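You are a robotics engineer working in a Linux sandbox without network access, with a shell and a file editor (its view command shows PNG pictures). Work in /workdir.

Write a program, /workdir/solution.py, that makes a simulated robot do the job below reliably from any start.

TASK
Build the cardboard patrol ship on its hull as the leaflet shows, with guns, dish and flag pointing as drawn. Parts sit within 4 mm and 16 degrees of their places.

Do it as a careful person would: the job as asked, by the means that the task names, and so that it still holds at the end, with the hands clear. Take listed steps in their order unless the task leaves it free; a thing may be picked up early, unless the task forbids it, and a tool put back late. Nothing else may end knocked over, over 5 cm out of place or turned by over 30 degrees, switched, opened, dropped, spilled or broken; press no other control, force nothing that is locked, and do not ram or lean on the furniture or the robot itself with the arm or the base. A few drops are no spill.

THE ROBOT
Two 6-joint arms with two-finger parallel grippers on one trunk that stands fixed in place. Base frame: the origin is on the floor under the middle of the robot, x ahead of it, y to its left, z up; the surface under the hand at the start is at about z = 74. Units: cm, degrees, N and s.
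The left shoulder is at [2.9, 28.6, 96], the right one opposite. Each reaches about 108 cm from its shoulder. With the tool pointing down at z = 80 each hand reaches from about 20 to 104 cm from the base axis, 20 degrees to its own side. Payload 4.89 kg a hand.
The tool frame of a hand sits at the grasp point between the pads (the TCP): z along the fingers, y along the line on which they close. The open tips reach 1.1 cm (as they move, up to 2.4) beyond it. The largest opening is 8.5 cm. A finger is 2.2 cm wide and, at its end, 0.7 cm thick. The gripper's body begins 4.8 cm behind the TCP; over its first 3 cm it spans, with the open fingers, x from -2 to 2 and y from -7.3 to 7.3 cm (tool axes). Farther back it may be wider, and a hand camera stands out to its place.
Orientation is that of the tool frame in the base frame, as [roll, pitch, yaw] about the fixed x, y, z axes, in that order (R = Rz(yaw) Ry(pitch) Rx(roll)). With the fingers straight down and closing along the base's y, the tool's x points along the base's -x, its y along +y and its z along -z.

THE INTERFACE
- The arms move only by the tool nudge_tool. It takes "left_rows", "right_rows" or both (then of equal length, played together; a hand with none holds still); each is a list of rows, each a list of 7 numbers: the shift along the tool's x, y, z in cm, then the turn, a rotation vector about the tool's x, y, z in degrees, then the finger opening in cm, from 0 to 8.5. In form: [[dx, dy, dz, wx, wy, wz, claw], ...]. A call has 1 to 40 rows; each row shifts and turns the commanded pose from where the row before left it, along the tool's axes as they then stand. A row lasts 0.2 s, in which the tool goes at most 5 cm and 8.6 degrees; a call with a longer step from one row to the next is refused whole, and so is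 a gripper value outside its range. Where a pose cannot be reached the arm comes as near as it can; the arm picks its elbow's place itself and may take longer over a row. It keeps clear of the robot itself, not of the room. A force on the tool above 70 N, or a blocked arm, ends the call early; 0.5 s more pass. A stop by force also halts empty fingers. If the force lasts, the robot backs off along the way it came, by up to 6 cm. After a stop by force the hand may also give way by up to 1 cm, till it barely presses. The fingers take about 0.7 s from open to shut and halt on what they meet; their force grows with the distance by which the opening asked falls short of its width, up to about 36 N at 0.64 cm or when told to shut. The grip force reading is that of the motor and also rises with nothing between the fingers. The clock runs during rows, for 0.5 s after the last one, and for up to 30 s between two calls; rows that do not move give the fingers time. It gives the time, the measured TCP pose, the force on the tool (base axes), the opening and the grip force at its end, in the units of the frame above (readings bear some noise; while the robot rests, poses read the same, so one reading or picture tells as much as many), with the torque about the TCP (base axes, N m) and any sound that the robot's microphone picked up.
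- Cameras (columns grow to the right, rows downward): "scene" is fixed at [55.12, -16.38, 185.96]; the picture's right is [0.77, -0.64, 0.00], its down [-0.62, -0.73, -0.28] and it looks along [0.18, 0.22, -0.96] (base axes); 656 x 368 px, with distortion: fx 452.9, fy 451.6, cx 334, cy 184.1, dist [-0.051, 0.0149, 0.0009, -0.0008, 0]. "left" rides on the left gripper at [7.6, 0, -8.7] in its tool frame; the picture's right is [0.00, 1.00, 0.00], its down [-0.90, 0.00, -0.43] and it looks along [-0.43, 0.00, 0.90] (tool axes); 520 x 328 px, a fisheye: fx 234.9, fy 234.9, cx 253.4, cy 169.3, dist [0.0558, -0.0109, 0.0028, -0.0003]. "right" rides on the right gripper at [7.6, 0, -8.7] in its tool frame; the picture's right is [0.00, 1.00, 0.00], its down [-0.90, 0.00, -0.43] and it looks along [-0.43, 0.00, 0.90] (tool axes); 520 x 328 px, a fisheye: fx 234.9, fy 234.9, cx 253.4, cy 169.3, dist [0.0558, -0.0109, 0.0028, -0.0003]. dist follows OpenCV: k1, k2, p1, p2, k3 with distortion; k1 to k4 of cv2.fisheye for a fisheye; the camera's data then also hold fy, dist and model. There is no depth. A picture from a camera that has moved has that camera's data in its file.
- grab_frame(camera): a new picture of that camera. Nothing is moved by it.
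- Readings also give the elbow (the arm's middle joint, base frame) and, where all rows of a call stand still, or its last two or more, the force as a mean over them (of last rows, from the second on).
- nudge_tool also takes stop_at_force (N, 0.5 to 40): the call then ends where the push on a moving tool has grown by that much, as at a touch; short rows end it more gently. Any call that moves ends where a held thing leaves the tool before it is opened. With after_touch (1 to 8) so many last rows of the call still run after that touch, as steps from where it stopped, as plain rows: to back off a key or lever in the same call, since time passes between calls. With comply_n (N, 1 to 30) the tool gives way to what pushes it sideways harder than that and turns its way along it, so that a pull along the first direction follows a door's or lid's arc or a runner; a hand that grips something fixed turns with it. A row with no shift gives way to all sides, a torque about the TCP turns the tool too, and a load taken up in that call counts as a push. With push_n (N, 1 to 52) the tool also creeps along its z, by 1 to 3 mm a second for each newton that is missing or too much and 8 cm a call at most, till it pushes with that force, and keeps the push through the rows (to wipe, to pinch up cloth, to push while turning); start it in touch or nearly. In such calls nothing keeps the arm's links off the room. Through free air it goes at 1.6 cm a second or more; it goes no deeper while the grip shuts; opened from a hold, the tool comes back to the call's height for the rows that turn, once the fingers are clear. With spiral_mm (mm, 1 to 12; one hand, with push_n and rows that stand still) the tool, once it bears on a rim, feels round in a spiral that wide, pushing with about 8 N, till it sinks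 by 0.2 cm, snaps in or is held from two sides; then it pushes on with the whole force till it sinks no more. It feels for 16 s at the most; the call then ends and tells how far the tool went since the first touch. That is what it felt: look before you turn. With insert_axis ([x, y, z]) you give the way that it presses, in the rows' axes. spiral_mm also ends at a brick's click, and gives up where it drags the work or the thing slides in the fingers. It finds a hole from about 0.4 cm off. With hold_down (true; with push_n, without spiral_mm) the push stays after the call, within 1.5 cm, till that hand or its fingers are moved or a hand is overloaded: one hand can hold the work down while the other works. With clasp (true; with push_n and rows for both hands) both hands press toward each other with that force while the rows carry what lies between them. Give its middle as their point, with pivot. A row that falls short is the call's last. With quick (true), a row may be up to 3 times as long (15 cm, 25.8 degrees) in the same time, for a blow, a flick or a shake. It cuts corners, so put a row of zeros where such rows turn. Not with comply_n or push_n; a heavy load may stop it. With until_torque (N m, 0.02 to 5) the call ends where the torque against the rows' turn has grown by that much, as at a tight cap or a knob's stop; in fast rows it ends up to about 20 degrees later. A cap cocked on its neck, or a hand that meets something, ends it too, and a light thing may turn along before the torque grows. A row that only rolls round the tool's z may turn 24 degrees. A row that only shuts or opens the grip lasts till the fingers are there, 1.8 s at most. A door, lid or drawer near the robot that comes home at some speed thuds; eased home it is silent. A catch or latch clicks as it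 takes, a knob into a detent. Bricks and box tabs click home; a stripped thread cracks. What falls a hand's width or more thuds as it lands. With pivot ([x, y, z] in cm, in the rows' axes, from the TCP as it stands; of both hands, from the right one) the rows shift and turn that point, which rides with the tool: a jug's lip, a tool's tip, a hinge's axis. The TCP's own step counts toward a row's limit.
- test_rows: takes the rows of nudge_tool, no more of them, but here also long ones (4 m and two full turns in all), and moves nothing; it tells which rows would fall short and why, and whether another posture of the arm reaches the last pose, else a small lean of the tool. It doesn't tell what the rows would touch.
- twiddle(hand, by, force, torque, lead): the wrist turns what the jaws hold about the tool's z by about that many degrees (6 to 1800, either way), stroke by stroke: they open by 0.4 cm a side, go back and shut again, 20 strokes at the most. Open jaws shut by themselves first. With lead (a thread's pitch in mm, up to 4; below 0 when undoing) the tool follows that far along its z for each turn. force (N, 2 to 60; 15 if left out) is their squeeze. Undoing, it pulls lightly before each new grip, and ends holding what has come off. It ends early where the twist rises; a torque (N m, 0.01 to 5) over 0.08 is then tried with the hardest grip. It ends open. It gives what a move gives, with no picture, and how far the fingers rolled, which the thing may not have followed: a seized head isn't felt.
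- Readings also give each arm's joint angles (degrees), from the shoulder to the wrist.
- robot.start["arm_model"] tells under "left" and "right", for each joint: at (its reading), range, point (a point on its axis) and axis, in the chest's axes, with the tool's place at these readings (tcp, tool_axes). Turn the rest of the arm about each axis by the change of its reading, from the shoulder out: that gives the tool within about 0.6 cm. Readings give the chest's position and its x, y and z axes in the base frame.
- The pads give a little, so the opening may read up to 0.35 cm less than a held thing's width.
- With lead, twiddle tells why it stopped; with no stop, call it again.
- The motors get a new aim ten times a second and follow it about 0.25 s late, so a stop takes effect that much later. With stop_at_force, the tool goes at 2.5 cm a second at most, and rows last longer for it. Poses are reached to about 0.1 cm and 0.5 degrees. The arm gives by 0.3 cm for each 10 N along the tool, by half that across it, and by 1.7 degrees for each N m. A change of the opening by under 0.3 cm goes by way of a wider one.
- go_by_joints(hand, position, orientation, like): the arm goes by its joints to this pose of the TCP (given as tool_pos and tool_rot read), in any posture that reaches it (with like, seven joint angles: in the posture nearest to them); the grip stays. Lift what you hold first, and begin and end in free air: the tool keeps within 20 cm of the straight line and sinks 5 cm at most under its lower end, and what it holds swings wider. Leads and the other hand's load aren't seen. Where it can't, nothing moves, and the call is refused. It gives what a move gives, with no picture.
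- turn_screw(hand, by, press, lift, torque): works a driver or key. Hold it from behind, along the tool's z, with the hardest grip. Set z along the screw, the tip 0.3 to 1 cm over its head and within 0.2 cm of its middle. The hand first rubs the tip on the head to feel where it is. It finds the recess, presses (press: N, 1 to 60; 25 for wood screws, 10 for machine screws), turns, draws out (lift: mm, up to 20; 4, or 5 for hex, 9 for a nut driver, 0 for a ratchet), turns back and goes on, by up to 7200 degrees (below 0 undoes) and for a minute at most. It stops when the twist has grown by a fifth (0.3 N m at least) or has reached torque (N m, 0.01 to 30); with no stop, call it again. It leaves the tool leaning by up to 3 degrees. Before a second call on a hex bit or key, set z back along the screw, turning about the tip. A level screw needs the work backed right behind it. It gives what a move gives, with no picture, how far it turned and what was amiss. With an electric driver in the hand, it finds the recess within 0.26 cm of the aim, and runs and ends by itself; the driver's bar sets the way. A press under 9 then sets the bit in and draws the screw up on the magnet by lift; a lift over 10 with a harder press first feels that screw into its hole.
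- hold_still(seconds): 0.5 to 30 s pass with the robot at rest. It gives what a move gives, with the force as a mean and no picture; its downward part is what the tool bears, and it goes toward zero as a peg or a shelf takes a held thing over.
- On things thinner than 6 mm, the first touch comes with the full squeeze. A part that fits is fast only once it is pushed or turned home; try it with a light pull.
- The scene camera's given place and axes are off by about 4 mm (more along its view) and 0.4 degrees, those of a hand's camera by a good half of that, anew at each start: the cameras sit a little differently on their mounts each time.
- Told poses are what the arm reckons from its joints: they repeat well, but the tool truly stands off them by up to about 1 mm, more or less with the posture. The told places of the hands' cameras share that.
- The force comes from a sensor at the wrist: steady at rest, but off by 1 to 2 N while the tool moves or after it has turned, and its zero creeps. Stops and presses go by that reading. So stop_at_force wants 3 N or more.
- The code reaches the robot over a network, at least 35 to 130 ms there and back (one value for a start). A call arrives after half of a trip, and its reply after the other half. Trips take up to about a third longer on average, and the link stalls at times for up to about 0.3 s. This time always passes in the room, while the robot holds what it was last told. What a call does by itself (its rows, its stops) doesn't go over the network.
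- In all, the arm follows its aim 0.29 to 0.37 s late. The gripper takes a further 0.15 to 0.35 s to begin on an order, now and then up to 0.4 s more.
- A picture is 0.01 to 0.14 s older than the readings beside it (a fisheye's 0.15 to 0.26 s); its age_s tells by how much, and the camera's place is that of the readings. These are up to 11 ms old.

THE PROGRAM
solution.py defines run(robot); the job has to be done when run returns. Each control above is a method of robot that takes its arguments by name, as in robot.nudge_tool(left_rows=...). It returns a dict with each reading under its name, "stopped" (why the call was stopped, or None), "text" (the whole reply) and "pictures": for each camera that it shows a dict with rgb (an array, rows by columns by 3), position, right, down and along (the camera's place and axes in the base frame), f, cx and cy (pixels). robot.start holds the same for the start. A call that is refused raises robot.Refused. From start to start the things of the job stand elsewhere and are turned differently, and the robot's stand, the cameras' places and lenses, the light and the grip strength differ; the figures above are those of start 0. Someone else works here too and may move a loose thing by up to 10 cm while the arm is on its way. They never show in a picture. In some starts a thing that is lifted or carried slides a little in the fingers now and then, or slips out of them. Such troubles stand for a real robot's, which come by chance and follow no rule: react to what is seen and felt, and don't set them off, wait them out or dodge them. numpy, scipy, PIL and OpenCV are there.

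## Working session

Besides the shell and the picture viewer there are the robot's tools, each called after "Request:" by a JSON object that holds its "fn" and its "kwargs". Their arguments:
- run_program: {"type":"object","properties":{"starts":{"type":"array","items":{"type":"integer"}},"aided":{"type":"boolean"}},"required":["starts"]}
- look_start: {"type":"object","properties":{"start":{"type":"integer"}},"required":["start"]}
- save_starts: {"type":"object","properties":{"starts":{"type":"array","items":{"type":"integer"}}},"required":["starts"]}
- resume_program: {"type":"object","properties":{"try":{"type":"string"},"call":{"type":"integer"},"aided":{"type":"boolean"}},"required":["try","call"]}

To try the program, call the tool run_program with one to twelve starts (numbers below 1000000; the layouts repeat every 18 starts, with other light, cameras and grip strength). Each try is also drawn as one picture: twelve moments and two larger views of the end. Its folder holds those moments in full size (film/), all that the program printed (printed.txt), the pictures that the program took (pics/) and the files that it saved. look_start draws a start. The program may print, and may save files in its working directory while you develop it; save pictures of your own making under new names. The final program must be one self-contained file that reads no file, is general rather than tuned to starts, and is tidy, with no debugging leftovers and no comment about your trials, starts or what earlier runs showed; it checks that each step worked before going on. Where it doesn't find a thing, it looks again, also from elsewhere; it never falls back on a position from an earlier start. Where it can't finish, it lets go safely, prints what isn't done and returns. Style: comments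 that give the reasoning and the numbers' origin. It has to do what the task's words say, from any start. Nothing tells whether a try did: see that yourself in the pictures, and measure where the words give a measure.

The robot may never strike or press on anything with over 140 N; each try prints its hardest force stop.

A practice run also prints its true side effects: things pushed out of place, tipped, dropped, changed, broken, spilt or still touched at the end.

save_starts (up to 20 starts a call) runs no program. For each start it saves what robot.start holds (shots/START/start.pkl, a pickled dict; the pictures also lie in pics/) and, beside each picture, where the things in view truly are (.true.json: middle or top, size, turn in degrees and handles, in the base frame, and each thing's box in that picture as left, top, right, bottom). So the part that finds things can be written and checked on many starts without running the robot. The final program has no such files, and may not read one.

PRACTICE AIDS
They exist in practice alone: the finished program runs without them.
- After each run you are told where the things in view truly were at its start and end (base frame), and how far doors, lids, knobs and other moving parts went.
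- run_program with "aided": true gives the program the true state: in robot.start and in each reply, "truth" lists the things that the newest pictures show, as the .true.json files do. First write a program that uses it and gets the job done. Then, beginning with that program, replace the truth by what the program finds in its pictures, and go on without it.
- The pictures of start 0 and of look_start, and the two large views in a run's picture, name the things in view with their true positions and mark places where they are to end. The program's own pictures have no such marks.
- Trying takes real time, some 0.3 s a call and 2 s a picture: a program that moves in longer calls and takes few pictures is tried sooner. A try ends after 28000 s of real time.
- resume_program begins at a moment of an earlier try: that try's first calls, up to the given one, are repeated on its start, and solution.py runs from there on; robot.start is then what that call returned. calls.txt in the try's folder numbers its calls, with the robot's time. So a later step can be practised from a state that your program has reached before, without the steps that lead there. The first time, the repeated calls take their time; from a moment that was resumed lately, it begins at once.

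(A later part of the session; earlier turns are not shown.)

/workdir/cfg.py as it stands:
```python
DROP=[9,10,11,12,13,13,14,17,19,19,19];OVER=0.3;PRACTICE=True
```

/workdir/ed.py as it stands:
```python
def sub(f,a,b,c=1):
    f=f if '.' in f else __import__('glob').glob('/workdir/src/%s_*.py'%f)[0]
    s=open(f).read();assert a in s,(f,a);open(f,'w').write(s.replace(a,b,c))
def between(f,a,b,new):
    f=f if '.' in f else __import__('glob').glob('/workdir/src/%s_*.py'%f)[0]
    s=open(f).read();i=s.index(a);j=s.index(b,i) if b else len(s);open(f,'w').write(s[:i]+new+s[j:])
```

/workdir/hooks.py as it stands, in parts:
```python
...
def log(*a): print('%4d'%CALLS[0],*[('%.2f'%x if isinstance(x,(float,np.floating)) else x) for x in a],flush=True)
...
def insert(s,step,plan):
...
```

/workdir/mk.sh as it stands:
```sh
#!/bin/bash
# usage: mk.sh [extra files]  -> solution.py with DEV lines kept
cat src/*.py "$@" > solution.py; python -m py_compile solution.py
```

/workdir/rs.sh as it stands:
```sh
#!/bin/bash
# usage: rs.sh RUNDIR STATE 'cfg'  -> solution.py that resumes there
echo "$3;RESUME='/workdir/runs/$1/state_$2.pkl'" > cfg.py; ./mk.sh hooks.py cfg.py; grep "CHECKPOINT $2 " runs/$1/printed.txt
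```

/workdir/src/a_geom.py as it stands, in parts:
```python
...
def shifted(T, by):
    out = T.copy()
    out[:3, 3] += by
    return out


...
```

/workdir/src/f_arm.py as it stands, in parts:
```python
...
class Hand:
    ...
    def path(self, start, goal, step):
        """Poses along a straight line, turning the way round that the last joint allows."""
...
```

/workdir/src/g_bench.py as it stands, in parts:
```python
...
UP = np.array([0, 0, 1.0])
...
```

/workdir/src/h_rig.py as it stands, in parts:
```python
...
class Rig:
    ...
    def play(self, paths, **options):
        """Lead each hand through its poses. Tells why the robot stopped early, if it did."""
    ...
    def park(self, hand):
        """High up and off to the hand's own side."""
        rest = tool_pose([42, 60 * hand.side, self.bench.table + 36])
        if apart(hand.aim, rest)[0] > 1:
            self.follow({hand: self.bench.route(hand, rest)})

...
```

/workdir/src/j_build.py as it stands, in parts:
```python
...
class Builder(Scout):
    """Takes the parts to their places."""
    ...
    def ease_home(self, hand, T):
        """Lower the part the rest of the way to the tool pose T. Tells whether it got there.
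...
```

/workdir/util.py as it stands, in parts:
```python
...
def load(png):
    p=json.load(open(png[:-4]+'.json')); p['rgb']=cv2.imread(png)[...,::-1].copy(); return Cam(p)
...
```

Request:
{"fn": "run_program", "kwargs": {"starts": [66,67,68,69,70,71,72,73,74,75,76,77]}}

```text
start 66: the program ran to its end; ended at 1022 s after 538 calls; force stops 0; side effects: none; picture: runs/022_start66/film.png
truly, at the start (base frame, cm): model hull middle [58.5, -7.0, 77.6], turned -90.0 degrees; deckhouse middle [70.2, 14.9, 75.8], turned 85.0 degrees; bridge middle [74.8, -2.0, 75.9], turned 158.0 degrees; mast tower middle [40.4, -20.3, 77.1], turned 90.0 degrees; mast platform middle [47.4, -3.2, 75.0], turned -41.0 degrees; mast middle [67.9, 0.8, 76.1], turned 10.0 degrees; radar dish middle [56.0, -33.2, 75.6], turned -168.0 degrees; red flag middle [69.8, -13.9, 76.2], turned 106.0 degrees; radome middle [46.8, -29.2, 75.1], turned -73.0 degrees; gun platform middle [39.3, 26.6, 75.6], turned 123.0 degrees; main gun middle [45.9, 17.1, 74.9], turned 7.0 degrees; anchor locker middle [56.5, -44.3, 74.7], turned 120.0 degrees; tube cradle middle [59.3, 22.6, 74.7], turned 138.0 degrees; tube bundle middle [72.3, -8.7, 74.7], turned 74.0 degrees; tube bundle middle [71.4, 26.0, 74.7], turned 73.0 degrees; hangar middle [76.8, -22.0, 75.8], turned 105.0 degrees
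truly, at the end (base frame, cm): model hull middle [58.5, -7.0, 77.6], turned -90.0 degrees; deckhouse middle [58.5, -3.9, 81.8], turned -90.0 degrees; bridge middle [58.6, -5.9, 84.3], turned -90.0 degrees; mast tower middle [58.6, -7.6, 88.1], turned 90.0 degrees; mast platform middle [58.6, -6.7, 90.0], turned -90.0 degrees; mast middle [58.6, -7.5, 92.1], turned 90.0 degrees; radar dish middle [58.6, -5.1, 91.6], turned -92.0 degrees; red flag middle [58.6, -8.1, 95.4], turned -90.0 degrees; radome middle [58.6, -4.4, 86.1], turned 3.0 degrees; gun platform middle [58.5, 5.0, 81.6], turned 90.0 degrees; main gun middle [58.5, 7.2, 83.1], turned -90.0 degrees; anchor locker middle [58.5, 9.6, 80.7], turned 180.0 degrees; tube cradle middle [58.5, -13.0, 80.7], turned 90.0 degrees; tube bundle middle [58.5, -11.5, 81.7], turned 90.0 degrees; tube bundle middle [58.6, -14.5, 81.7], turned 90.0 degrees; hangar middle [58.5, -19.0, 81.8], turned -90.0 degrees
anchor locker: it has slid in the fingers
radome: it is not where it was
All parts are mounted.

start 67: the program ran to its end; ended at 991 s after 528 calls; force stops 0; side effects: none; picture: runs/022_start67/film.png
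truly, at the start (base frame, cm): model hull middle [61.1, -7.2, 77.6], turned -91.0 degrees; deckhouse middle [76.1, 30.6, 75.8], turned -16.0 degrees; bridge middle [77.6, 1.1, 75.9], turned -120.0 degrees; mast tower middle [71.7, 10.1, 77.1], turned 51.0 degrees; mast platform middle [84.2, -30.4, 75.0], turned 45.0 degrees; mast middle [49.7, -12.2, 76.1], turned 109.0 degrees; radar dish middle [49.3, -25.1, 75.6], turned -118.0 degrees; red flag middle [81.4, -24.1, 76.2], turned -124.0 degrees; radome middle [50.9, -17.1, 75.1], turned -20.0 degrees; gun platform middle [45.0, 31.1, 75.6], turned -166.0 degrees; main gun middle [52.9, 20.9, 74.9], turned -2.0 degrees; anchor locker middle [65.9, -33.3, 74.7], turned 138.0 degrees; tube cradle middle [78.5, 17.2, 74.7], turned 162.0 degrees; tube bundle middle [72.2, 21.3, 74.7], turned -159.0 degrees; tube bundle middle [71.1, 1.5, 74.7], turned 20.0 degrees; hangar middle [73.2, -11.0, 75.8], turned -165.0 degrees
truly, at the end (base frame, cm): model hull middle [61.1, -7.2, 77.6], turned -91.0 degrees; deckhouse middle [61.1, -4.1, 81.8], turned -90.0 degrees; bridge middle [61.2, -6.1, 84.3], turned -90.0 degrees; mast tower middle [61.2, -7.8, 88.1], turned 0.0 degrees; mast platform middle [61.2, -6.9, 90.0], turned -90.0 degrees; mast middle [61.2, -7.8, 92.1], turned 90.0 degrees; radar dish middle [61.2, -5.3, 91.6], turned -91.0 degrees; red flag middle [61.2, -8.3, 95.4], turned -90.0 degrees; radome middle [61.2, -4.6, 86.1], turned 14.0 degrees; gun platform middle [61.2, 4.8, 81.6], turned 89.0 degrees; main gun middle [61.2, 7.0, 83.1], turned -91.0 degrees; anchor locker middle [61.2, 9.4, 80.7], turned 180.0 degrees; tube cradle middle [61.0, -13.2, 80.7], turned 89.0 degrees; tube bundle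 middle [61.1, -14.7, 81.7], turned 89.0 degrees; tube bundle middle [61.1, -11.7, 81.7], turned 89.0 degrees; hangar middle [60.9, -19.2, 81.8], turned -91.0 degrees
small gun: it has slipped out of the fingers
small gun: it has slipped out of the fingers
All parts are mounted.

start 68: the program ran to its end; ended at 971 s after 500 calls; force stops 0; side effects: none; picture: runs/022_start68/film.png
truly, at the start (base frame, cm): model hull middle [56.0, 7.4, 77.6], turned 71.0 degrees; deckhouse middle [85.0, 39.1, 75.8], turned -169.0 degrees; bridge middle [74.8, 24.1, 75.9], turned -95.0 degrees; mast tower middle [85.9, -0.6, 77.1], turned 49.0 degrees; mast platform middle [86.6, -22.6, 75.0], turned 87.0 degrees; mast middle [86.2, 22.7, 76.1], turned 18.0 degrees; radar dish middle [76.0, -4.3, 75.6], turned -24.0 degrees; red flag middle [71.8, -15.3, 76.2], turned 129.0 degrees; radome middle [56.9, -24.6, 75.1], turned 115.0 degrees; gun platform middle [66.8, 34.0, 75.6], turned 132.0 degrees; main gun middle [60.3, 41.6, 74.9], turned 44.0 degrees; anchor locker middle [64.4, -19.9, 74.7], turned -180.0 degrees; tube cradle middle [87.1, 28.8, 74.7], turned -77.0 degrees; tube bundle middle [73.8, 14.7, 74.7], turned 140.0 degrees; tube bundle middle [74.8, 32.8, 74.7], turned 179.0 degrees; hangar middle [79.4, 6.8, 75.8], turned -82.0 degrees
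truly, at the end (base frame, cm): model hull middle [56.0, 7.4, 77.6], turned 71.0 degrees; deckhouse middle [55.0, 4.4, 81.8], turned 71.0 degrees; bridge middle [55.7, 6.3, 84.3], turned 71.0 degrees; mast tower middle [56.2, 7.9, 88.1], turned -20.0 degrees; mast platform middle [55.9, 7.0, 90.0], turned 71.0 degrees; mast middle [56.2, 7.8, 92.1], turned -19.0 degrees; radar dish middle [55.4, 5.4, 91.5], turned 70.0 degrees; red flag middle [56.4, 8.2, 95.5], turned 70.0 degrees; radome middle [55.2, 4.9, 86.1], turned 162.0 degrees; gun platform middle [52.1, -4.0, 81.6], turned 71.0 degrees; main gun middle [51.4, -6.0, 83.1], turned 71.0 degrees; anchor locker middle [50.5, -8.3, 80.7], turned 161.0 degrees; tube cradle middle [58.0, 13.1, 80.7], turned -109.0 degrees; tube bundle middle [57.5, 11.7, 81.7], turned 71.0 degrees; tube bundle middle [58.5, 14.5, 81.7], turned -109.0 degrees; hangar middle [59.9, 18.8, 81.8], turned 71.0 degrees
mast platform: it has slid in the fingers
All parts are mounted.

start 69: the program ran to its end; ended at 915 s after 483 calls; force stops 0; side effects: none; picture: runs/022_start69/film.png
truly, at the start (base frame, cm): model hull middle [64.2, 11.7, 77.6], turned -91.0 degrees; deckhouse middle [77.8, 44.8, 75.8], turned 90.0 degrees; bridge middle [75.7, 26.0, 75.9], turned -90.0 degrees; mast tower middle [53.0, 14.8, 77.1], turned 172.0 degrees; mast platform middle [83.6, 32.9, 75.0], turned -28.0 degrees; mast middle [39.0, -2.2, 76.1], turned 63.0 degrees; radar dish middle [65.3, -13.0, 75.6], turned 116.0 degrees; red flag middle [46.5, -16.6, 76.2], turned -137.0 degrees; radome middle [82.0, -19.1, 75.1], turned -118.0 degrees; gun platform middle [69.3, 36.9, 75.6], turned 18.0 degrees; main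 gun middle [55.8, 43.1, 74.9], turned 122.0 degrees; anchor locker middle [68.6, -20.6, 74.7], turned -45.0 degrees; tube cradle middle [84.5, 25.1, 74.7], turned -97.0 degrees; tube bundle middle [84.1, 14.7, 74.7], turned 8.0 degrees; tube bundle middle [75.8, 14.1, 74.7], turned 14.0 degrees; hangar middle [76.4, -2.6, 75.8], turned 165.0 degrees
truly, at the end (base frame, cm): model hull middle [64.2, 11.7, 77.6], turned -91.0 degrees; deckhouse middle [64.3, 14.9, 81.8], turned -92.0 degrees; bridge middle [64.2, 12.9, 84.3], turned -92.0 degrees; mast tower middle [64.2, 11.1, 88.1], turned 178.0 degrees; mast platform middle [64.2, 12.1, 90.0], turned -92.0 degrees; mast middle [64.2, 11.2, 92.1], turned 88.0 degrees; radar dish middle [64.2, 13.7, 91.5], turned -92.0 degrees; red flag middle [64.2, 10.9, 95.5], turned -92.0 degrees; radome middle [64.3, 14.3, 86.1], turned -108.0 degrees; gun platform middle [64.5, 23.7, 81.6], turned 89.0 degrees; main gun middle [64.5, 25.9, 83.1], turned -92.0 degrees; anchor locker middle [64.6, 28.3, 80.7], turned -2.0 degrees; tube cradle middle [64.1, 5.7, 80.7], turned -90.0 degrees; tube bundle middle [64.1, 4.3, 81.7], turned -90.0 degrees; tube bundle middle [64.2, 7.3, 81.7], turned 89.0 degrees; hangar middle [64.1, -0.3, 81.8], turned -91.0 degrees
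All parts are mounted.

start 70: the program ran to its end; ended at 1067 s after 546 calls; force stops 0; side effects: none; picture: runs/022_start70/film.png
truly, at the start (base frame, cm): model hull middle [58.5, -2.0, 77.6], turned -90.0 degrees; deckhouse middle [81.5, 25.8, 75.8], turned 177.0 degrees; bridge middle [69.0, 13.3, 75.9], turned -64.0 degrees; mast tower middle [55.5, 24.6, 77.1], turned 90.0 degrees; mast platform middle [72.9, -30.2, 75.0], turned -12.0 degrees; mast middle [38.3, -9.3, 76.1], turned 94.0 degrees; radar dish middle [58.2, -30.9, 75.6], turned -17.0 degrees; red flag middle [44.8, -8.4, 76.2], turned -112.0 degrees; radome middle [39.7, -14.0, 75.1], turned -76.0 degrees; gun platform middle [45.5, 9.5, 75.6], turned 119.0 degrees; main gun middle [71.0, 29.8, 74.9], turned -4.0 degrees; anchor locker middle [69.7, -11.0, 74.7], turned 96.0 degrees; tube cradle middle [78.2, 11.8, 74.7], turned -79.0 degrees; tube bundle middle [71.0, 3.7, 74.7], turned -157.0 degrees; tube bundle middle [79.3, 4.4, 74.7], turned 79.0 degrees; hangar middle [73.5, -5.0, 75.8], turned 18.0 degrees
truly, at the end (base frame, cm): model hull middle [58.5, -2.0, 77.6], turned -90.0 degrees; deckhouse middle [58.5, 1.1, 81.8], turned -90.0 degrees; bridge middle [58.6, -0.9, 84.3], turned -89.0 degrees; mast tower middle [58.6, -2.6, 88.1], turned 90.0 degrees; mast platform middle [58.6, -1.7, 90.0], turned -91.0 degrees; mast middle [58.7, -2.6, 92.1], turned 89.0 degrees; radar dish middle [58.7, -0.1, 91.6], turned -88.0 degrees; red flag middle [58.7, -3.1, 95.4], turned -91.0 degrees; radome middle [58.6, 0.6, 86.1], turned -19.0 degrees; gun platform middle [58.5, 10.0, 81.6], turned 89.0 degrees; main gun middle [58.5, 12.2, 83.1],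 turned -91.0 degrees; anchor locker middle [58.5, 14.6, 80.7], turned 90.0 degrees; tube cradle middle [58.5, -8.0, 80.7], turned -90.0 degrees; tube bundle middle [58.5, -6.5, 81.7], turned -90.0 degrees; tube bundle middle [58.5, -9.5, 81.7], turned 89.0 degrees; hangar middle [58.5, -14.0, 81.8], turned -90.0 degrees
bridge: it is not where it was
radar dish: it has slipped out of the fingers
All parts are mounted.

start 71: the program ran to its end; ended at 840 s after 465 calls; force stops 0; side effects: none; picture: runs/022_start71/film.png
truly, at the start (base frame, cm): model hull middle [66.5, -3.2, 77.6], turned 91.0 degrees; deckhouse middle [80.8, 25.4, 75.8], turned -91.0 degrees; bridge middle [89.0, -4.1, 75.9], turned -164.0 degrees; mast tower middle [78.7, 35.2, 77.1], turned 124.0 degrees; mast platform middle [79.0, -4.0, 75.0], turned -42.0 degrees; mast middle [88.9, 2.1, 76.1], turned 81.0 degrees; radar dish middle [79.6, -15.3, 75.6], turned -167.0 degrees; red flag middle [67.7, -28.0, 76.2], turned -73.0 degrees; radome middle [88.1, -14.3, 75.1], turned 106.0 degrees; gun platform middle [59.5, 24.1, 75.6], turned 73.0 degrees; main gun middle [66.2, 24.3, 74.9], turned 96.0 degrees; anchor locker middle [71.2, -34.3, 74.7], turned -150.0 degrees; tube cradle middle [81.5, 14.6, 74.7], turned -118.0 degrees; tube bundle middle [83.4, 2.0, 74.7], turned -82.0 degrees; tube bundle middle [75.7, 4.1, 74.7], turned -12.0 degrees; hangar middle [86.5, -25.3, 75.8], turned 4.0 degrees
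truly, at the end (base frame, cm): model hull middle [66.5, -3.2, 77.6], turned 91.0 degrees; deckhouse middle [66.7, -6.4, 81.8], turned 91.0 degrees; bridge middle [66.7, -4.3, 84.3], turned 91.0 degrees; mast tower middle [66.6, -2.6, 88.1], turned 92.0 degrees; mast platform middle [66.7, -3.5, 90.0], turned 91.0 degrees; mast middle [66.6, -2.6, 92.1], turned 2.0 degrees; radar dish middle [66.7, -5.1, 91.6], turned 91.0 degrees; red flag middle [66.6, -2.1, 95.4], turned 92.0 degrees; radome middle [66.7, -5.8, 86.1], turned 114.0 degrees; gun platform middle [66.8, -15.2, 81.6], turned 92.0 degrees; main gun middle [66.9, -17.4, 83.1], turned 92.0 degrees; anchor locker middle [67.0, -19.8, 80.7], turned -179.0 degrees; tube cradle middle [66.4, 2.8, 80.7], turned -89.0 degrees; tube bundle middle [66.4, 4.3, 81.7], turned -89.0 degrees; tube bundle middle [66.5, 1.3, 81.7], turned -89.0 degrees; hangar middle [66.3, 8.8, 81.8], turned 91.0 degrees
All parts are mounted.

start 72: the program ran to its end; ended at 847 s after 473 calls; force stops 0; side effects: none; picture: runs/022_start72/film.png
truly, at the start (base frame, cm): model hull middle [73.7, 0.0, 77.6], turned -89.0 degrees; deckhouse middle [85.7, 23.0, 75.8], turned -90.0 degrees; bridge middle [96.3, 30.0, 75.9], turned 7.0 degrees; mast tower middle [61.0, -1.2, 77.1], turned -6.0 degrees; mast platform middle [53.8, 6.8, 75.0], turned 6.0 degrees; mast middle [94.5, 11.1, 76.1], turned -115.0 degrees; radar dish middle [82.7, -20.2, 75.6], turned 60.0 degrees; red flag middle [97.3, -34.5, 76.2], turned -56.0 degrees; radome middle [60.4, -19.9, 75.1], turned -141.0 degrees; gun platform middle [51.5, 15.3, 75.6], turned 167.0 degrees; main gun middle [65.3, 28.8, 74.9], turned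 -22.0 degrees; anchor locker middle [70.0, -24.9, 74.7], turned 49.0 degrees; tube cradle middle [93.9, 21.2, 74.7], turned 134.0 degrees; tube bundle middle [99.5, -30.1, 74.7], turned 97.0 degrees; tube bundle middle [86.7, 12.6, 74.7], turned 30.0 degrees; hangar middle [85.1, 3.7, 75.8], turned -61.0 degrees
truly, at the end (base frame, cm): model hull middle [73.7, 0.0, 77.6], turned -89.0 degrees; deckhouse middle [73.6, 3.1, 81.8], turned -89.0 degrees; bridge middle [73.6, 1.1, 84.3], turned -89.0 degrees; mast tower middle [73.6, -0.6, 88.1], turned 1.0 degrees; mast platform middle [73.6, 0.2, 90.0], turned -90.0 degrees; mast middle [73.6, -0.6, 92.1], turned 180.0 degrees; radar dish middle [73.6, 1.8, 91.6], turned -88.0 degrees; red flag middle [73.6, -1.2, 95.4], turned -90.0 degrees; radome middle [73.6, 2.5, 86.1], turned -156.0 degrees; gun platform middle [73.4, 11.9, 81.6], turned 91.0 degrees; main gun middle [73.3, 14.2, 83.1], turned -89.0 degrees; anchor locker middle [73.3, 16.6, 80.7], turned 91.0 degrees; tube cradle middle [73.8, -6.1, 80.7], turned 91.0 degrees; tube bundle middle [73.8, -7.5, 81.7], turned 91.0 degrees; tube bundle middle [73.8, -4.6, 81.7], turned 91.0 degrees; hangar middle [74.0, -12.1, 81.8], turned -89.0 degrees
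All parts are mounted.

start 73: the program ran to its end; ended at 1142 s after 558 calls; force stops 0; side effects: none; picture: runs/022_start73/film.png
truly, at the start (base frame, cm): model hull middle [58.5, 8.0, 77.6], turned -90.0 degrees; deckhouse middle [70.1, 33.3, 75.8], turned -87.0 degrees; bridge middle [78.1, 14.4, 75.9], turned -62.0 degrees; mast tower middle [41.6, 17.7, 77.1], turned 135.0 degrees; mast platform middle [70.4, 3.3, 75.0], turned -42.0 degrees; mast middle [75.3, -11.9, 76.1], turned 85.0 degrees; radar dish middle [71.4, -15.9, 75.6], turned -30.0 degrees; red flag middle [80.2, -5.9, 76.2], turned 52.0 degrees; radome middle [49.6, -7.6, 75.1], turned -49.0 degrees; gun platform middle [76.2, 44.3, 75.6], turned -145.0 degrees; main gun middle [39.6, 32.3, 74.9], turned 121.0 degrees; anchor locker middle [63.1, -17.0, 74.7], turned -120.0 degrees; tube cradle middle [57.8, 40.1, 74.7], turned -10.0 degrees; tube bundle middle [68.7, 9.0, 74.7], turned -74.0 degrees; tube bundle middle [77.0, 35.6, 74.7], turned -163.0 degrees; hangar middle [79.3, 1.5, 75.8], turned -83.0 degrees
truly, at the end (base frame, cm): model hull middle [58.5, 8.0, 77.6], turned -90.0 degrees; deckhouse middle [58.5, 11.1, 81.8], turned -90.0 degrees; bridge middle [58.5, 9.2, 84.3], turned -91.0 degrees; mast tower middle [58.4, 7.5, 88.1], turned 180.0 degrees; mast platform middle [58.5, 8.4, 90.0], turned -90.0 degrees; mast middle [58.5, 7.5, 92.1], turned 90.0 degrees; radar dish middle [58.5, 10.0, 91.6], turned -91.0 degrees; red flag middle [58.5, 7.0, 95.4], turned -90.0 degrees; radome middle [58.5, 10.7, 86.1], turned -31.0 degrees; gun platform middle [58.5, 20.0, 81.6], turned -90.0 degrees; main gun middle [58.5, 22.2, 83.1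], turned -90.0 degrees; anchor locker middle [58.5, 24.6, 80.7], turned -90.0 degrees; tube cradle middle [58.5, 2.0, 80.7], turned -90.0 degrees; tube bundle middle [58.5, 3.5, 81.7], turned -90.0 degrees; tube bundle middle [58.5, 0.4, 81.7], turned 90.0 degrees; hangar middle [58.5, -4.0, 81.8], turned -90.0 degrees
tube bundle: it has slid in the fingers
mast tower: it is not where it was
mast platform: a move ended early: stopped in row 15 (left hand): the held thing left the tool; the commanded pose is now the measured one
mast platform: it has slipped out of the fingers
All parts are mounted.

start 74: the program ran to its end; ended at 1091 s after 558 calls; force stops 0; side effects: none; picture: runs/022_start74/film.png
truly, at the start (base frame, cm): model hull middle [63.4, 13.6, 77.6], turned -1.0 degrees; deckhouse middle [60.6, 31.6, 75.8], turned 91.0 degrees; bridge middle [59.1, 1.9, 75.9], turned 4.0 degrees; mast tower middle [73.1, -11.7, 77.1], turned 2.0 degrees; mast platform middle [76.1, 1.6, 75.0], turned 70.0 degrees; mast middle [82.1, -23.5, 76.1], turned 129.0 degrees; radar dish middle [67.7, -12.4, 75.6], turned -46.0 degrees; red flag middle [55.1, -22.7, 76.2], turned 101.0 degrees; radome middle [65.7, -31.0, 75.1], turned 97.0 degrees; gun platform middle [74.2, 24.7, 75.6], turned -160.0 degrees; main gun middle [87.0, 25.2, 74.9], turned 54.0 degrees; anchor locker middle [57.4, -34.7, 74.7], turned 122.0 degrees; tube cradle middle [90.3, 14.6, 74.7], turned -72.0 degrees; tube bundle middle [66.8, 0.1, 74.7], turned -89.0 degrees; tube bundle middle [82.1, -12.7, 74.7], turned 24.0 degrees; hangar middle [91.0, 0.6, 75.8], turned -85.0 degrees
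truly, at the end (base frame, cm): model hull middle [63.4, 13.6, 77.6], turned -1.0 degrees; deckhouse middle [60.3, 13.6, 81.8], turned -1.0 degrees; bridge middle [62.3, 13.5, 84.3], turned -1.0 degrees; mast tower middle [64.0, 13.5, 88.1], turned -1.0 degrees; mast platform middle [63.1, 13.5, 90.0], turned -1.0 degrees; mast middle [63.9, 13.5, 92.1], turned 179.0 degrees; radar dish middle [61.5, 13.6, 91.5], turned -1.0 degrees; red flag middle [64.3, 13.5, 95.5], turned 0.0 degrees; radome middle [60.8, 13.6, 86.1], turned 111.0 degrees; gun platform middle [51.4, 13.8, 81.6], turned 179.0 degrees; main gun middle [49.2, 13.9, 83.1], turned -1.0 degrees; anchor locker middle [46.8, 13.9, 80.7], turned 179.0 degrees; tube cradle middle [69.4, 13.5, 80.7], turned -1.0 degrees; tube bundle middle [67.9, 13.5, 81.7], turned -1.0 degrees; tube bundle middle [71.0, 13.4, 81.7], turned -1.0 degrees; hangar middle [75.5, 13.4, 81.8], turned -1.0 degrees
Setback: the pictures of the hull do not agree
All parts are mounted.

start 75: the program ran to its end; ended at 908 s after 483 calls; force stops 0; side effects: none; picture: runs/022_start75/film.png
truly, at the start (base frame, cm): model hull middle [61.8, 0.9, 77.6], turned -91.0 degrees; deckhouse middle [77.8, 28.8, 75.8], turned -156.0 degrees; bridge middle [83.0, 4.6, 75.9], turned 5.0 degrees; mast tower middle [79.9, 19.3, 77.1], turned 53.0 degrees; mast platform middle [47.9, -23.9, 75.0], turned 91.0 degrees; mast middle [94.2, -27.6, 76.1], turned 140.0 degrees; radar dish middle [81.3, -20.8, 75.6], turned 142.0 degrees; red flag middle [80.4, -25.1, 76.2], turned -76.0 degrees; radome middle [71.4, -20.7, 75.1], turned -80.0 degrees; gun platform middle [51.4, 9.0, 75.6], turned 145.0 degrees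; main gun middle [44.3, 23.8, 74.9], turned 82.0 degrees; anchor locker middle [50.6, -35.1, 74.7], turned 61.0 degrees; tube cradle middle [79.7, 12.8, 74.7], turned -90.0 degrees; tube bundle middle [73.5, 0.9, 74.7], turned 27.0 degrees; tube bundle middle [73.4, -8.0, 74.7], turned -154.0 degrees; hangar middle [73.0, 8.2, 75.8], turned 1.0 degrees
truly, at the end (base frame, cm): model hull middle [61.8, 0.9, 77.6], turned -91.0 degrees; deckhouse middle [61.9, 4.0, 81.8], turned -91.0 degrees; bridge middle [61.8, 2.0, 84.3], turned -91.0 degrees; mast tower middle [61.8, 0.2, 88.1], turned -1.0 degrees; mast platform middle [61.9, 1.2, 90.0], turned -91.0 degrees; mast middle [61.9, 0.3, 92.1], turned 179.0 degrees; radar dish middle [61.9, 2.8, 91.5], turned -90.0 degrees; red flag middle [61.9, 0.0, 95.5], turned -92.0 degrees; radome middle [61.9, 3.4, 86.1], turned -72.0 degrees; gun platform middle [62.0, 12.8, 81.6], turned 89.0 degrees; main gun middle [62.0, 15.0, 83.1], turned -91.0 degrees; anchor locker middle [62.1, 17.5, 80.7], turned 89.0 degrees; tube cradle middle [61.6, -5.1, 80.7], turned -91.0 degrees; tube bundle middle [61.6, -6.6, 81.7], turned 89.0 degrees; tube bundle middle [61.6, -3.6, 81.7], turned -91.0 degrees; hangar middle [61.5, -11.2, 81.8], turned -91.0 degrees
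All parts are mounted.

start 76: the program ran to its end; ended at 849 s after 465 calls; force stops 0; side effects: none; picture: runs/022_start76/film.png
truly, at the start (base frame, cm): model hull middle [63.5, 8.0, 77.6], turned -90.0 degrees; deckhouse middle [76.0, 36.2, 75.8], turned -92.0 degrees; bridge middle [73.8, 24.7, 75.9], turned -68.0 degrees; mast tower middle [48.5, 10.2, 77.1], turned -101.0 degrees; mast platform middle [93.0, -19.4, 75.0], turned 118.0 degrees; mast middle [73.3, 14.0, 76.1], turned 26.0 degrees; radar dish middle [86.2, 6.4, 75.6], turned 178.0 degrees; red flag middle [75.9, -7.8, 76.2], turned -130.0 degrees; radome middle [76.1, -25.3, 75.1], turned -105.0 degrees; gun platform middle [45.2, 35.0, 75.6], turned 67.0 degrees; main gun middle [50.7, 17.6, 74.9], turned 76.0 degrees; anchor locker middle [58.0, -19.3, 74.7], turned 148.0 degrees; tube cradle middle [81.7, 22.0, 74.7], turned -93.0 degrees; tube bundle middle [83.0, 14.6, 74.7], turned -117.0 degrees; tube bundle middle [44.0, 19.7, 74.7], turned 133.0 degrees; hangar middle [75.6, -0.9, 75.8], turned 35.0 degrees
truly, at the end (base frame, cm): model hull middle [63.5, 8.0, 77.6], turned -90.0 degrees; deckhouse middle [63.5, 11.2, 81.8], turned -90.0 degrees; bridge middle [63.5, 9.2, 84.3], turned -90.0 degrees; mast tower middle [63.5, 7.5, 88.1], turned -91.0 degrees; mast platform middle [63.5, 8.4, 90.0], turned -91.0 degrees; mast middle [63.5, 7.5, 92.1], turned 89.0 degrees; radar dish middle [63.6, 10.0, 91.6], turned -91.0 degrees; red flag middle [63.5, 7.0, 95.4], turned -90.0 degrees; radome middle [63.5, 10.7, 86.1], turned -92.0 degrees; gun platform middle [63.5, 20.1, 81.6], turned 90.0 degrees; main gun middle [63.5, 22.2, 83.1],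 turned -90.0 degrees; anchor locker middle [63.5, 24.6, 80.7], turned 180.0 degrees; tube cradle middle [63.5, 2.0, 80.7], turned -90.0 degrees; tube bundle middle [63.5, 3.5, 81.7], turned -90.0 degrees; tube bundle middle [63.6, 0.5, 81.7], turned 89.0 degrees; hangar middle [63.5, -4.0, 81.8], turned -90.0 degrees
All parts are mounted.

start 77: the program ran to its end; ended at 955 s after 497 calls; force stops 0; side effects: none; picture: runs/022_start77/film.png
truly, at the start (base frame, cm): model hull middle [63.5, 3.0, 77.6], turned -90.0 degrees; deckhouse middle [57.5, 32.8, 75.8], turned -100.0 degrees; bridge middle [75.6, 12.5, 75.9], turned -125.0 degrees; mast tower middle [44.2, 10.6, 77.1], turned -98.0 degrees; mast platform middle [92.2, -25.9, 75.0], turned -169.0 degrees; mast middle [54.1, 6.0, 76.1], turned -61.0 degrees; radar dish middle [43.8, -23.7, 75.6], turned 160.0 degrees; red flag middle [67.1, -26.1, 76.2], turned 136.0 degrees; radome middle [63.2, -21.7, 75.1], turned 10.0 degrees; gun platform middle [69.0, 31.9, 75.6], turned 138.0 degrees; main gun middle [48.5, 19.8, 74.9], turned -18.0 degrees; anchor locker middle [72.6, -23.8, 74.7], turned -137.0 degrees; tube cradle middle [84.1, 22.9, 74.7], turned -171.0 degrees; tube bundle middle [83.3, 5.7, 74.7], turned -169.0 degrees; tube bundle middle [49.7, 3.1, 74.7], turned -175.0 degrees; hangar middle [77.3, 36.2, 75.8], turned 73.0 degrees
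truly, at the end (base frame, cm): model hull middle [63.5, 3.0, 77.6], turned -90.0 degrees; deckhouse middle [63.5, 6.2, 81.8], turned -90.0 degrees; bridge middle [63.5, 4.2, 84.3], turned -90.0 degrees; mast tower middle [63.5, 2.5, 88.1], turned -91.0 degrees; mast platform middle [63.5, 3.4, 90.0], turned -91.0 degrees; mast middle [63.5, 2.5, 92.1], turned -1.0 degrees; radar dish middle [63.6, 5.0, 91.5], turned -90.0 degrees; red flag middle [63.5, 2.1, 95.4], turned -91.0 degrees; radome middle [63.5, 5.7, 86.1], turned 16.0 degrees; gun platform middle [63.5, 15.0, 81.6], turned 90.0 degrees; main gun middle [63.5, 17.2, 83.1], turned -90.0 degrees; anchor locker middle [63.5, 19.6, 80.7], turned -90.0 degrees; tube cradle middle [63.5, -3.0, 80.7], turned 90.0 degrees; tube bundle middle [63.5, -4.5, 81.7], turned -90.0 degrees; tube bundle middle [63.5, -1.5, 81.7], turned -90.0 degrees; hangar middle [63.5, -9.0, 81.8], turned -90.0 degrees
hangar: it is not where it was
All parts are mounted.
```

```bash
cd /workdir; cp solution.py final_v1.py; ls runs/022_start69 runs/022_start69/film | head -50 | tr '\n' ' '; ls runs/022_start69/pics | wc -l; ls runs/022_start69/pics | tail -4; head -c 600 $(ls shots/3/pics/*scene.true.json); echo; for s in 39 41 46 43 36 45; do echo -n "$s: "; sed -n '/CHECKPOINT 16/,$p' runs/021_start$s/printed.txt | grep -B1 DOWN | grep EASE | sed -E 's/.*EASE \[.* ([-0-9.]+) *\] /\1 /; s/ +/ /g' | tr '\n' ';'; grep "INSPECT 19" runs/021_start$s/printed.txt | cut -c16-; done
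```

```text
runs/022_start69: calls.txt film film.png pics printed.txt solution.py  runs/022_start69/film: 00_0s.png 01_22s.png 02_76s.png 03_107s.png 04_157s.png 05_201s.png 06_282s.png 07_351s.png 08_488s.png 09_617s.png 10_827s.png 11_915s.png 366
530_left.json
530_left.png
532_left.json
532_left.png
{"time_s": 0.0, "things": [{"name": "model hull", "centre": [61.8, 0.9, 77.6], "size": [43.0, 11.0, 7.3], "yaw": -91.0, "tilt": 0, "foot_top_z": [74.0, 81.3], "box": [265, 148, 389, 186]}, {"name": "deckhouse", "centre": [77.8, 28.9, 75.8], "size": [10.6, 5.8, 3.7], "yaw": -156.0, "tilt": 0, "foot_top_z": [74.0, 77.7], "box": [209, 97, 238, 122]}, {"name": "bridge", "centre": [83.0, 4.7, 75.9], "size": [6.2, 4.6, 3.9], "yaw": 5.0, "tilt": 0, "foot_top_z": [74.0, 77.9], "box": [296, 87, 312, 110]}, {"name": "mast tower", "centre": [79.9, 19.3, 77.1], "size": [2.4, 2.4, 6.2], "yaw": 53.0, "tilt"
39: 0.12 [-0.45 -0.15 0.28];-0. [-0.05 -0.01 0.16];0. [0.02 0.09 0.36];0.06 [-0.16 0.05 0.5 ]; 0.64 [-0.01 -0.00 0.06|-0.2 -0.4 -0.0]
41: 0.16 [0.04 0.1 0.32];0.08 [-0.44 0.32 1.04];0.05 [ 0.21 -0.41 -0.36];0.05 [-1.22 -0.29 0.4 ]; 0.67 [0.01 -0.04 0.11|-0.2 -0.2 0.2]
46: 0.1 [-0.04 0.4 -0.18];0.09 [-0.02 -0.43 -0.12];0.06 [-0.3 -0.05 0.08];0.06 [0.34 0.06 0.49]; 0.73 [0.00 0.03 0.04|-0.1 0.0 -1.0]
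43: 0.1 [-0.08 -0.3 -0.29];0.07 [ 0.1 -0.11 -0.26];0.04 [ 0.31 -0.18 -0.26];0.03 [ 0.26 0.37 -0.18]; 0.58 [-0.17 0.01 0.10|0.1 -0.1 -1.3]
36: 0.07 [ 0.15 -0.03 -0.18];0.07 [-0.02 0.04 0.05];0.07 [-0.13 0.07 0.37];0.13 [-0.29 0.15 0.31]; 0.64 [-0.15 0.05 0.11|0.1 -0.1 -0.2]
45: 0.05 [-0.35 0.01 0.27];0.12 [ 0.14 0.37 -0.09];0.06 [-0.05 -0.06 0.04];0.1 [ 0.26 -0.02 -0.14]; 0.54 [-0.18 -0.06 0.08|-0.1 0.4 -0.1]
```

```bash
cd /workdir && python -c "
import json,glob
for t in json.load(open(glob.glob('shots/3/pics/*scene.true.json')[0]))['things']: 
    if t['name'] in('red flag','radar dish','mast','main gun'):print(t['name'],t['size'])"
cat > exp4.py <<'E'

def tell(s,tag):
    rep=s.robot.grab_frame(camera='scene');T=rep['truth'];T=T['things'] if isinstance(T,dict) and 'things' in T else T
    if isinstance(T,dict): T=[t for v in T.values() for t in (v['things'] if isinstance(v,dict) else v)]
    log('TRUTH',tag,*['%s %s t%s;'%(t['name'][-5:],t['centre'],t['tilt']) for t in T if t['name'] in('mast platform','mast','radar dish','red flag','mast tower')])
_ease=Builder.ease_home
def ease(s,hand,T):
    r=_ease(s,hand,T)
    if hand.load.name in PRESS:
        g=shifted(hand.aim,-0.2*UP);s.play({hand:[g]*3});log('PRESS',hand.force-hand.tare)
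    return r
Builder.ease_home=ease
_m2=Builder.mount
def m2(s,n):
    _m2(s,n)
    for h in s.hands:s.park(h)
    tell(s,n);s.robot.hold_still(seconds=20);tell(s,'later')
Builder.mount=m2
PRESS=('mast','red flag')
E
./rs.sh 021_start45 16 'UNTIL=20'; ./mk.sh hooks.py cfg.py exp4.py
```

```text
mast [1.4, 1.4, 4.2]
radar dish [1.5, 2.6, 3.2]
red flag [2.4, 1.3, 4.4]
main gun [6.9, 2.5, 1.9]
 362 CHECKPOINT 16 clock 658.40 cpu 58.93 MB 237
```

Request:
{"fn": "resume_program", "kwargs": {"try": "021_start45", "call": 362, "aided": true}}

```text
start 45: the program ran to its end; ended at 976 s after 120 calls; force stops 0; side effects: none; picture: runs/023_start45/film.png
truly, at the start (base frame, cm): model hull middle [73.5, 3.0, 77.6], turned -90.0 degrees; deckhouse middle [86.3, 25.0, 75.8], turned -1.0 degrees; bridge middle [80.3, 38.1, 75.9], turned -160.0 degrees; mast tower middle [63.7, -5.7, 77.1], turned 28.0 degrees; mast platform middle [83.1, 3.3, 75.0], turned 102.0 degrees; mast middle [96.0, -29.3, 76.1], turned 43.0 degrees; radar dish middle [55.6, -14.7, 75.6], turned -61.0 degrees; red flag middle [62.5, -19.7, 76.2], turned 67.0 degrees; radome middle [93.6, -2.7, 75.1], turned -19.0 degrees; gun platform middle [64.1, 37.1, 75.6], turned -43.0 degrees; main gun middle [61.5, 10.6, 74.9], turned -28.0 degrees; anchor locker middle [76.5, -24.2, 74.7], turned -171.0 degrees; tube cradle middle [90.1, 16.2, 74.7], turned 21.0 degrees; tube bundle middle [95.4, 34.3, 74.7], turned -19.0 degrees; tube bundle middle [90.8, 38.1, 74.7], turned 168.0 degrees; hangar middle [92.7, 6.9, 75.8], turned 87.0 degrees
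truly, at the end (base frame, cm): model hull middle [73.5, 3.0, 77.6], turned -90.0 degrees; deckhouse middle [73.5, 6.1, 81.8], turned -90.0 degrees; bridge middle [73.5, 4.2, 84.3], turned -90.0 degrees; mast tower middle [73.4, 2.5, 88.1], turned 90.0 degrees; mast platform middle [73.4, 3.4, 90.0], turned -90.0 degrees; mast middle [73.4, 2.5, 92.1], turned 90.0 degrees; radar dish middle [73.4, 4.9, 91.6], turned -90.0 degrees; red flag middle [73.4, 2.0, 95.4], turned -90.0 degrees; radome middle [73.5, 5.7, 86.1], turned 1.0 degrees; gun platform middle [73.5, 15.0, 81.6], turned -90.0 degrees; main gun middle [73.6, 17.2, 83.1], turned -90.0 degrees; anchor locker middle [73.5, 19.6, 80.7], turned 180.0 degrees; tube cradle middle [73.5, -3.0, 80.7], turned 90.0 degrees; tube bundle middle [73.5, -1.4, 81.7], turned -91.0 degrees; tube bundle middle [73.5, -4.5, 81.7], turned 89.0 degrees; hangar middle [73.5, -9.0, 81.8], turned -90.0 degrees
```

```bash
cd /workdir && grep -E "TRUTH|PRESS|Error|TROUBLE" runs/023_*/printed.txt | cut -c1-230
```

```text
 387 TRUTH 16 tower [73.4, 2.5, 88.1] t0; tform [73.4, 3.4, 90.0] t3; mast [96.0, -29.3, 76.1] t0;  dish [55.6, -14.7, 75.6] t0;  flag [62.5, -19.7, 76.2] t0;
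 389 TRUTH later tower [73.4, 2.5, 88.1] t0; tform [73.4, 3.4, 90.0] t3; mast [96.0, -29.3, 76.1] t0;  dish [55.6, -14.7, 75.6] t0;  flag [62.5, -19.7, 76.2] t0;
 409 TRUTH 17 tower [73.4, 2.5, 88.1] t0; tform [73.4, 3.4, 90.0] t4; mast [96.0, -29.3, 76.1] t0;  dish [73.4, 5.1, 91.5] t4;  flag [62.5, -19.7, 76.2] t0;
 411 TRUTH later tower [73.4, 2.5, 88.1] t0; tform [73.4, 3.4, 90.0] t4; mast [96.0, -29.3, 76.1] t0;  dish [73.4, 5.1, 91.5] t4;  flag [62.5, -19.7, 76.2] t0;
 427 PRESS [-0.41 -0.29  2.64]
 432 TRUTH 18 tower [73.4, 2.5, 88.1] t0; tform [73.4, 3.4, 90.0] t0; mast [73.4, 2.5, 92.1] t0;  dish [73.4, 4.9, 91.6] t0;  flag [62.5, -19.7, 76.2] t0;
 434 TRUTH later tower [73.4, 2.5, 88.1] t0; tform [73.4, 3.4, 90.0] t0; mast [73.4, 2.5, 92.1] t0;  dish [73.4, 4.9, 91.6] t0;  flag [62.5, -19.7, 76.2] t0;
 450 PRESS [-0.7  -0.09  2.45]
 455 TRUTH 19 tower [73.4, 2.5, 88.1] t0; tform [73.4, 3.4, 90.0] t0; mast [73.4, 2.5, 92.1] t0;  dish [73.4, 4.9, 91.6] t0;  flag [73.4, 2.0, 95.4] t0;
 457 TRUTH later tower [73.4, 2.5, 88.1] t0; tform [73.4, 3.4, 90.0] t0; mast [73.4, 2.5, 92.1] t0;  dish [73.4, 4.9, 91.6] t0;  flag [73.4, 2.0, 95.4] t0;
```

```bash
cd /workdir && python - <<'E'
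from ed import *
between('j','    def ease_home(self','    def insert(self','''    def ease_home(self, hand, T):
        """Lower the part the rest of the way. Tells whether it met its seat, at about T.

        Steps of 0.35 cm keep the push under 12 N, the last ones of 0.12 cm under 6 N. After
        each the hand gives way to the peg: the arm bends by 0.015 cm for each newton from the
        side. A push is needed, since the mast platform tips until the mast is pressed onto it.
        """
        for _ in range(12):
            push, over = hand.force - hand.tare, hand.tool[2, 3] - T[2, 3]
            log("  EASE", (hand.tool - T)[:3, 3], push)  #DEV
            if over < -0.3 or (over < 0.2 and push[2] > 2):
                break
            T = shifted(T, np.clip(0.015 * push, -0.1, 0.1) * [1, 1, 0])
            aimed = hand.aim[2, 3] - T[2, 3]
            goal = shifted(T, max(over - 0.35, min(aimed - 0.12, 0.05)) * UP)
            self.play({hand: hand.path(hand.aim, goal, 0.2) + [goal] * 2})
        return abs(over) < 0.3

''')
E
./mk.sh hooks.py
```

```text
(no output)
```

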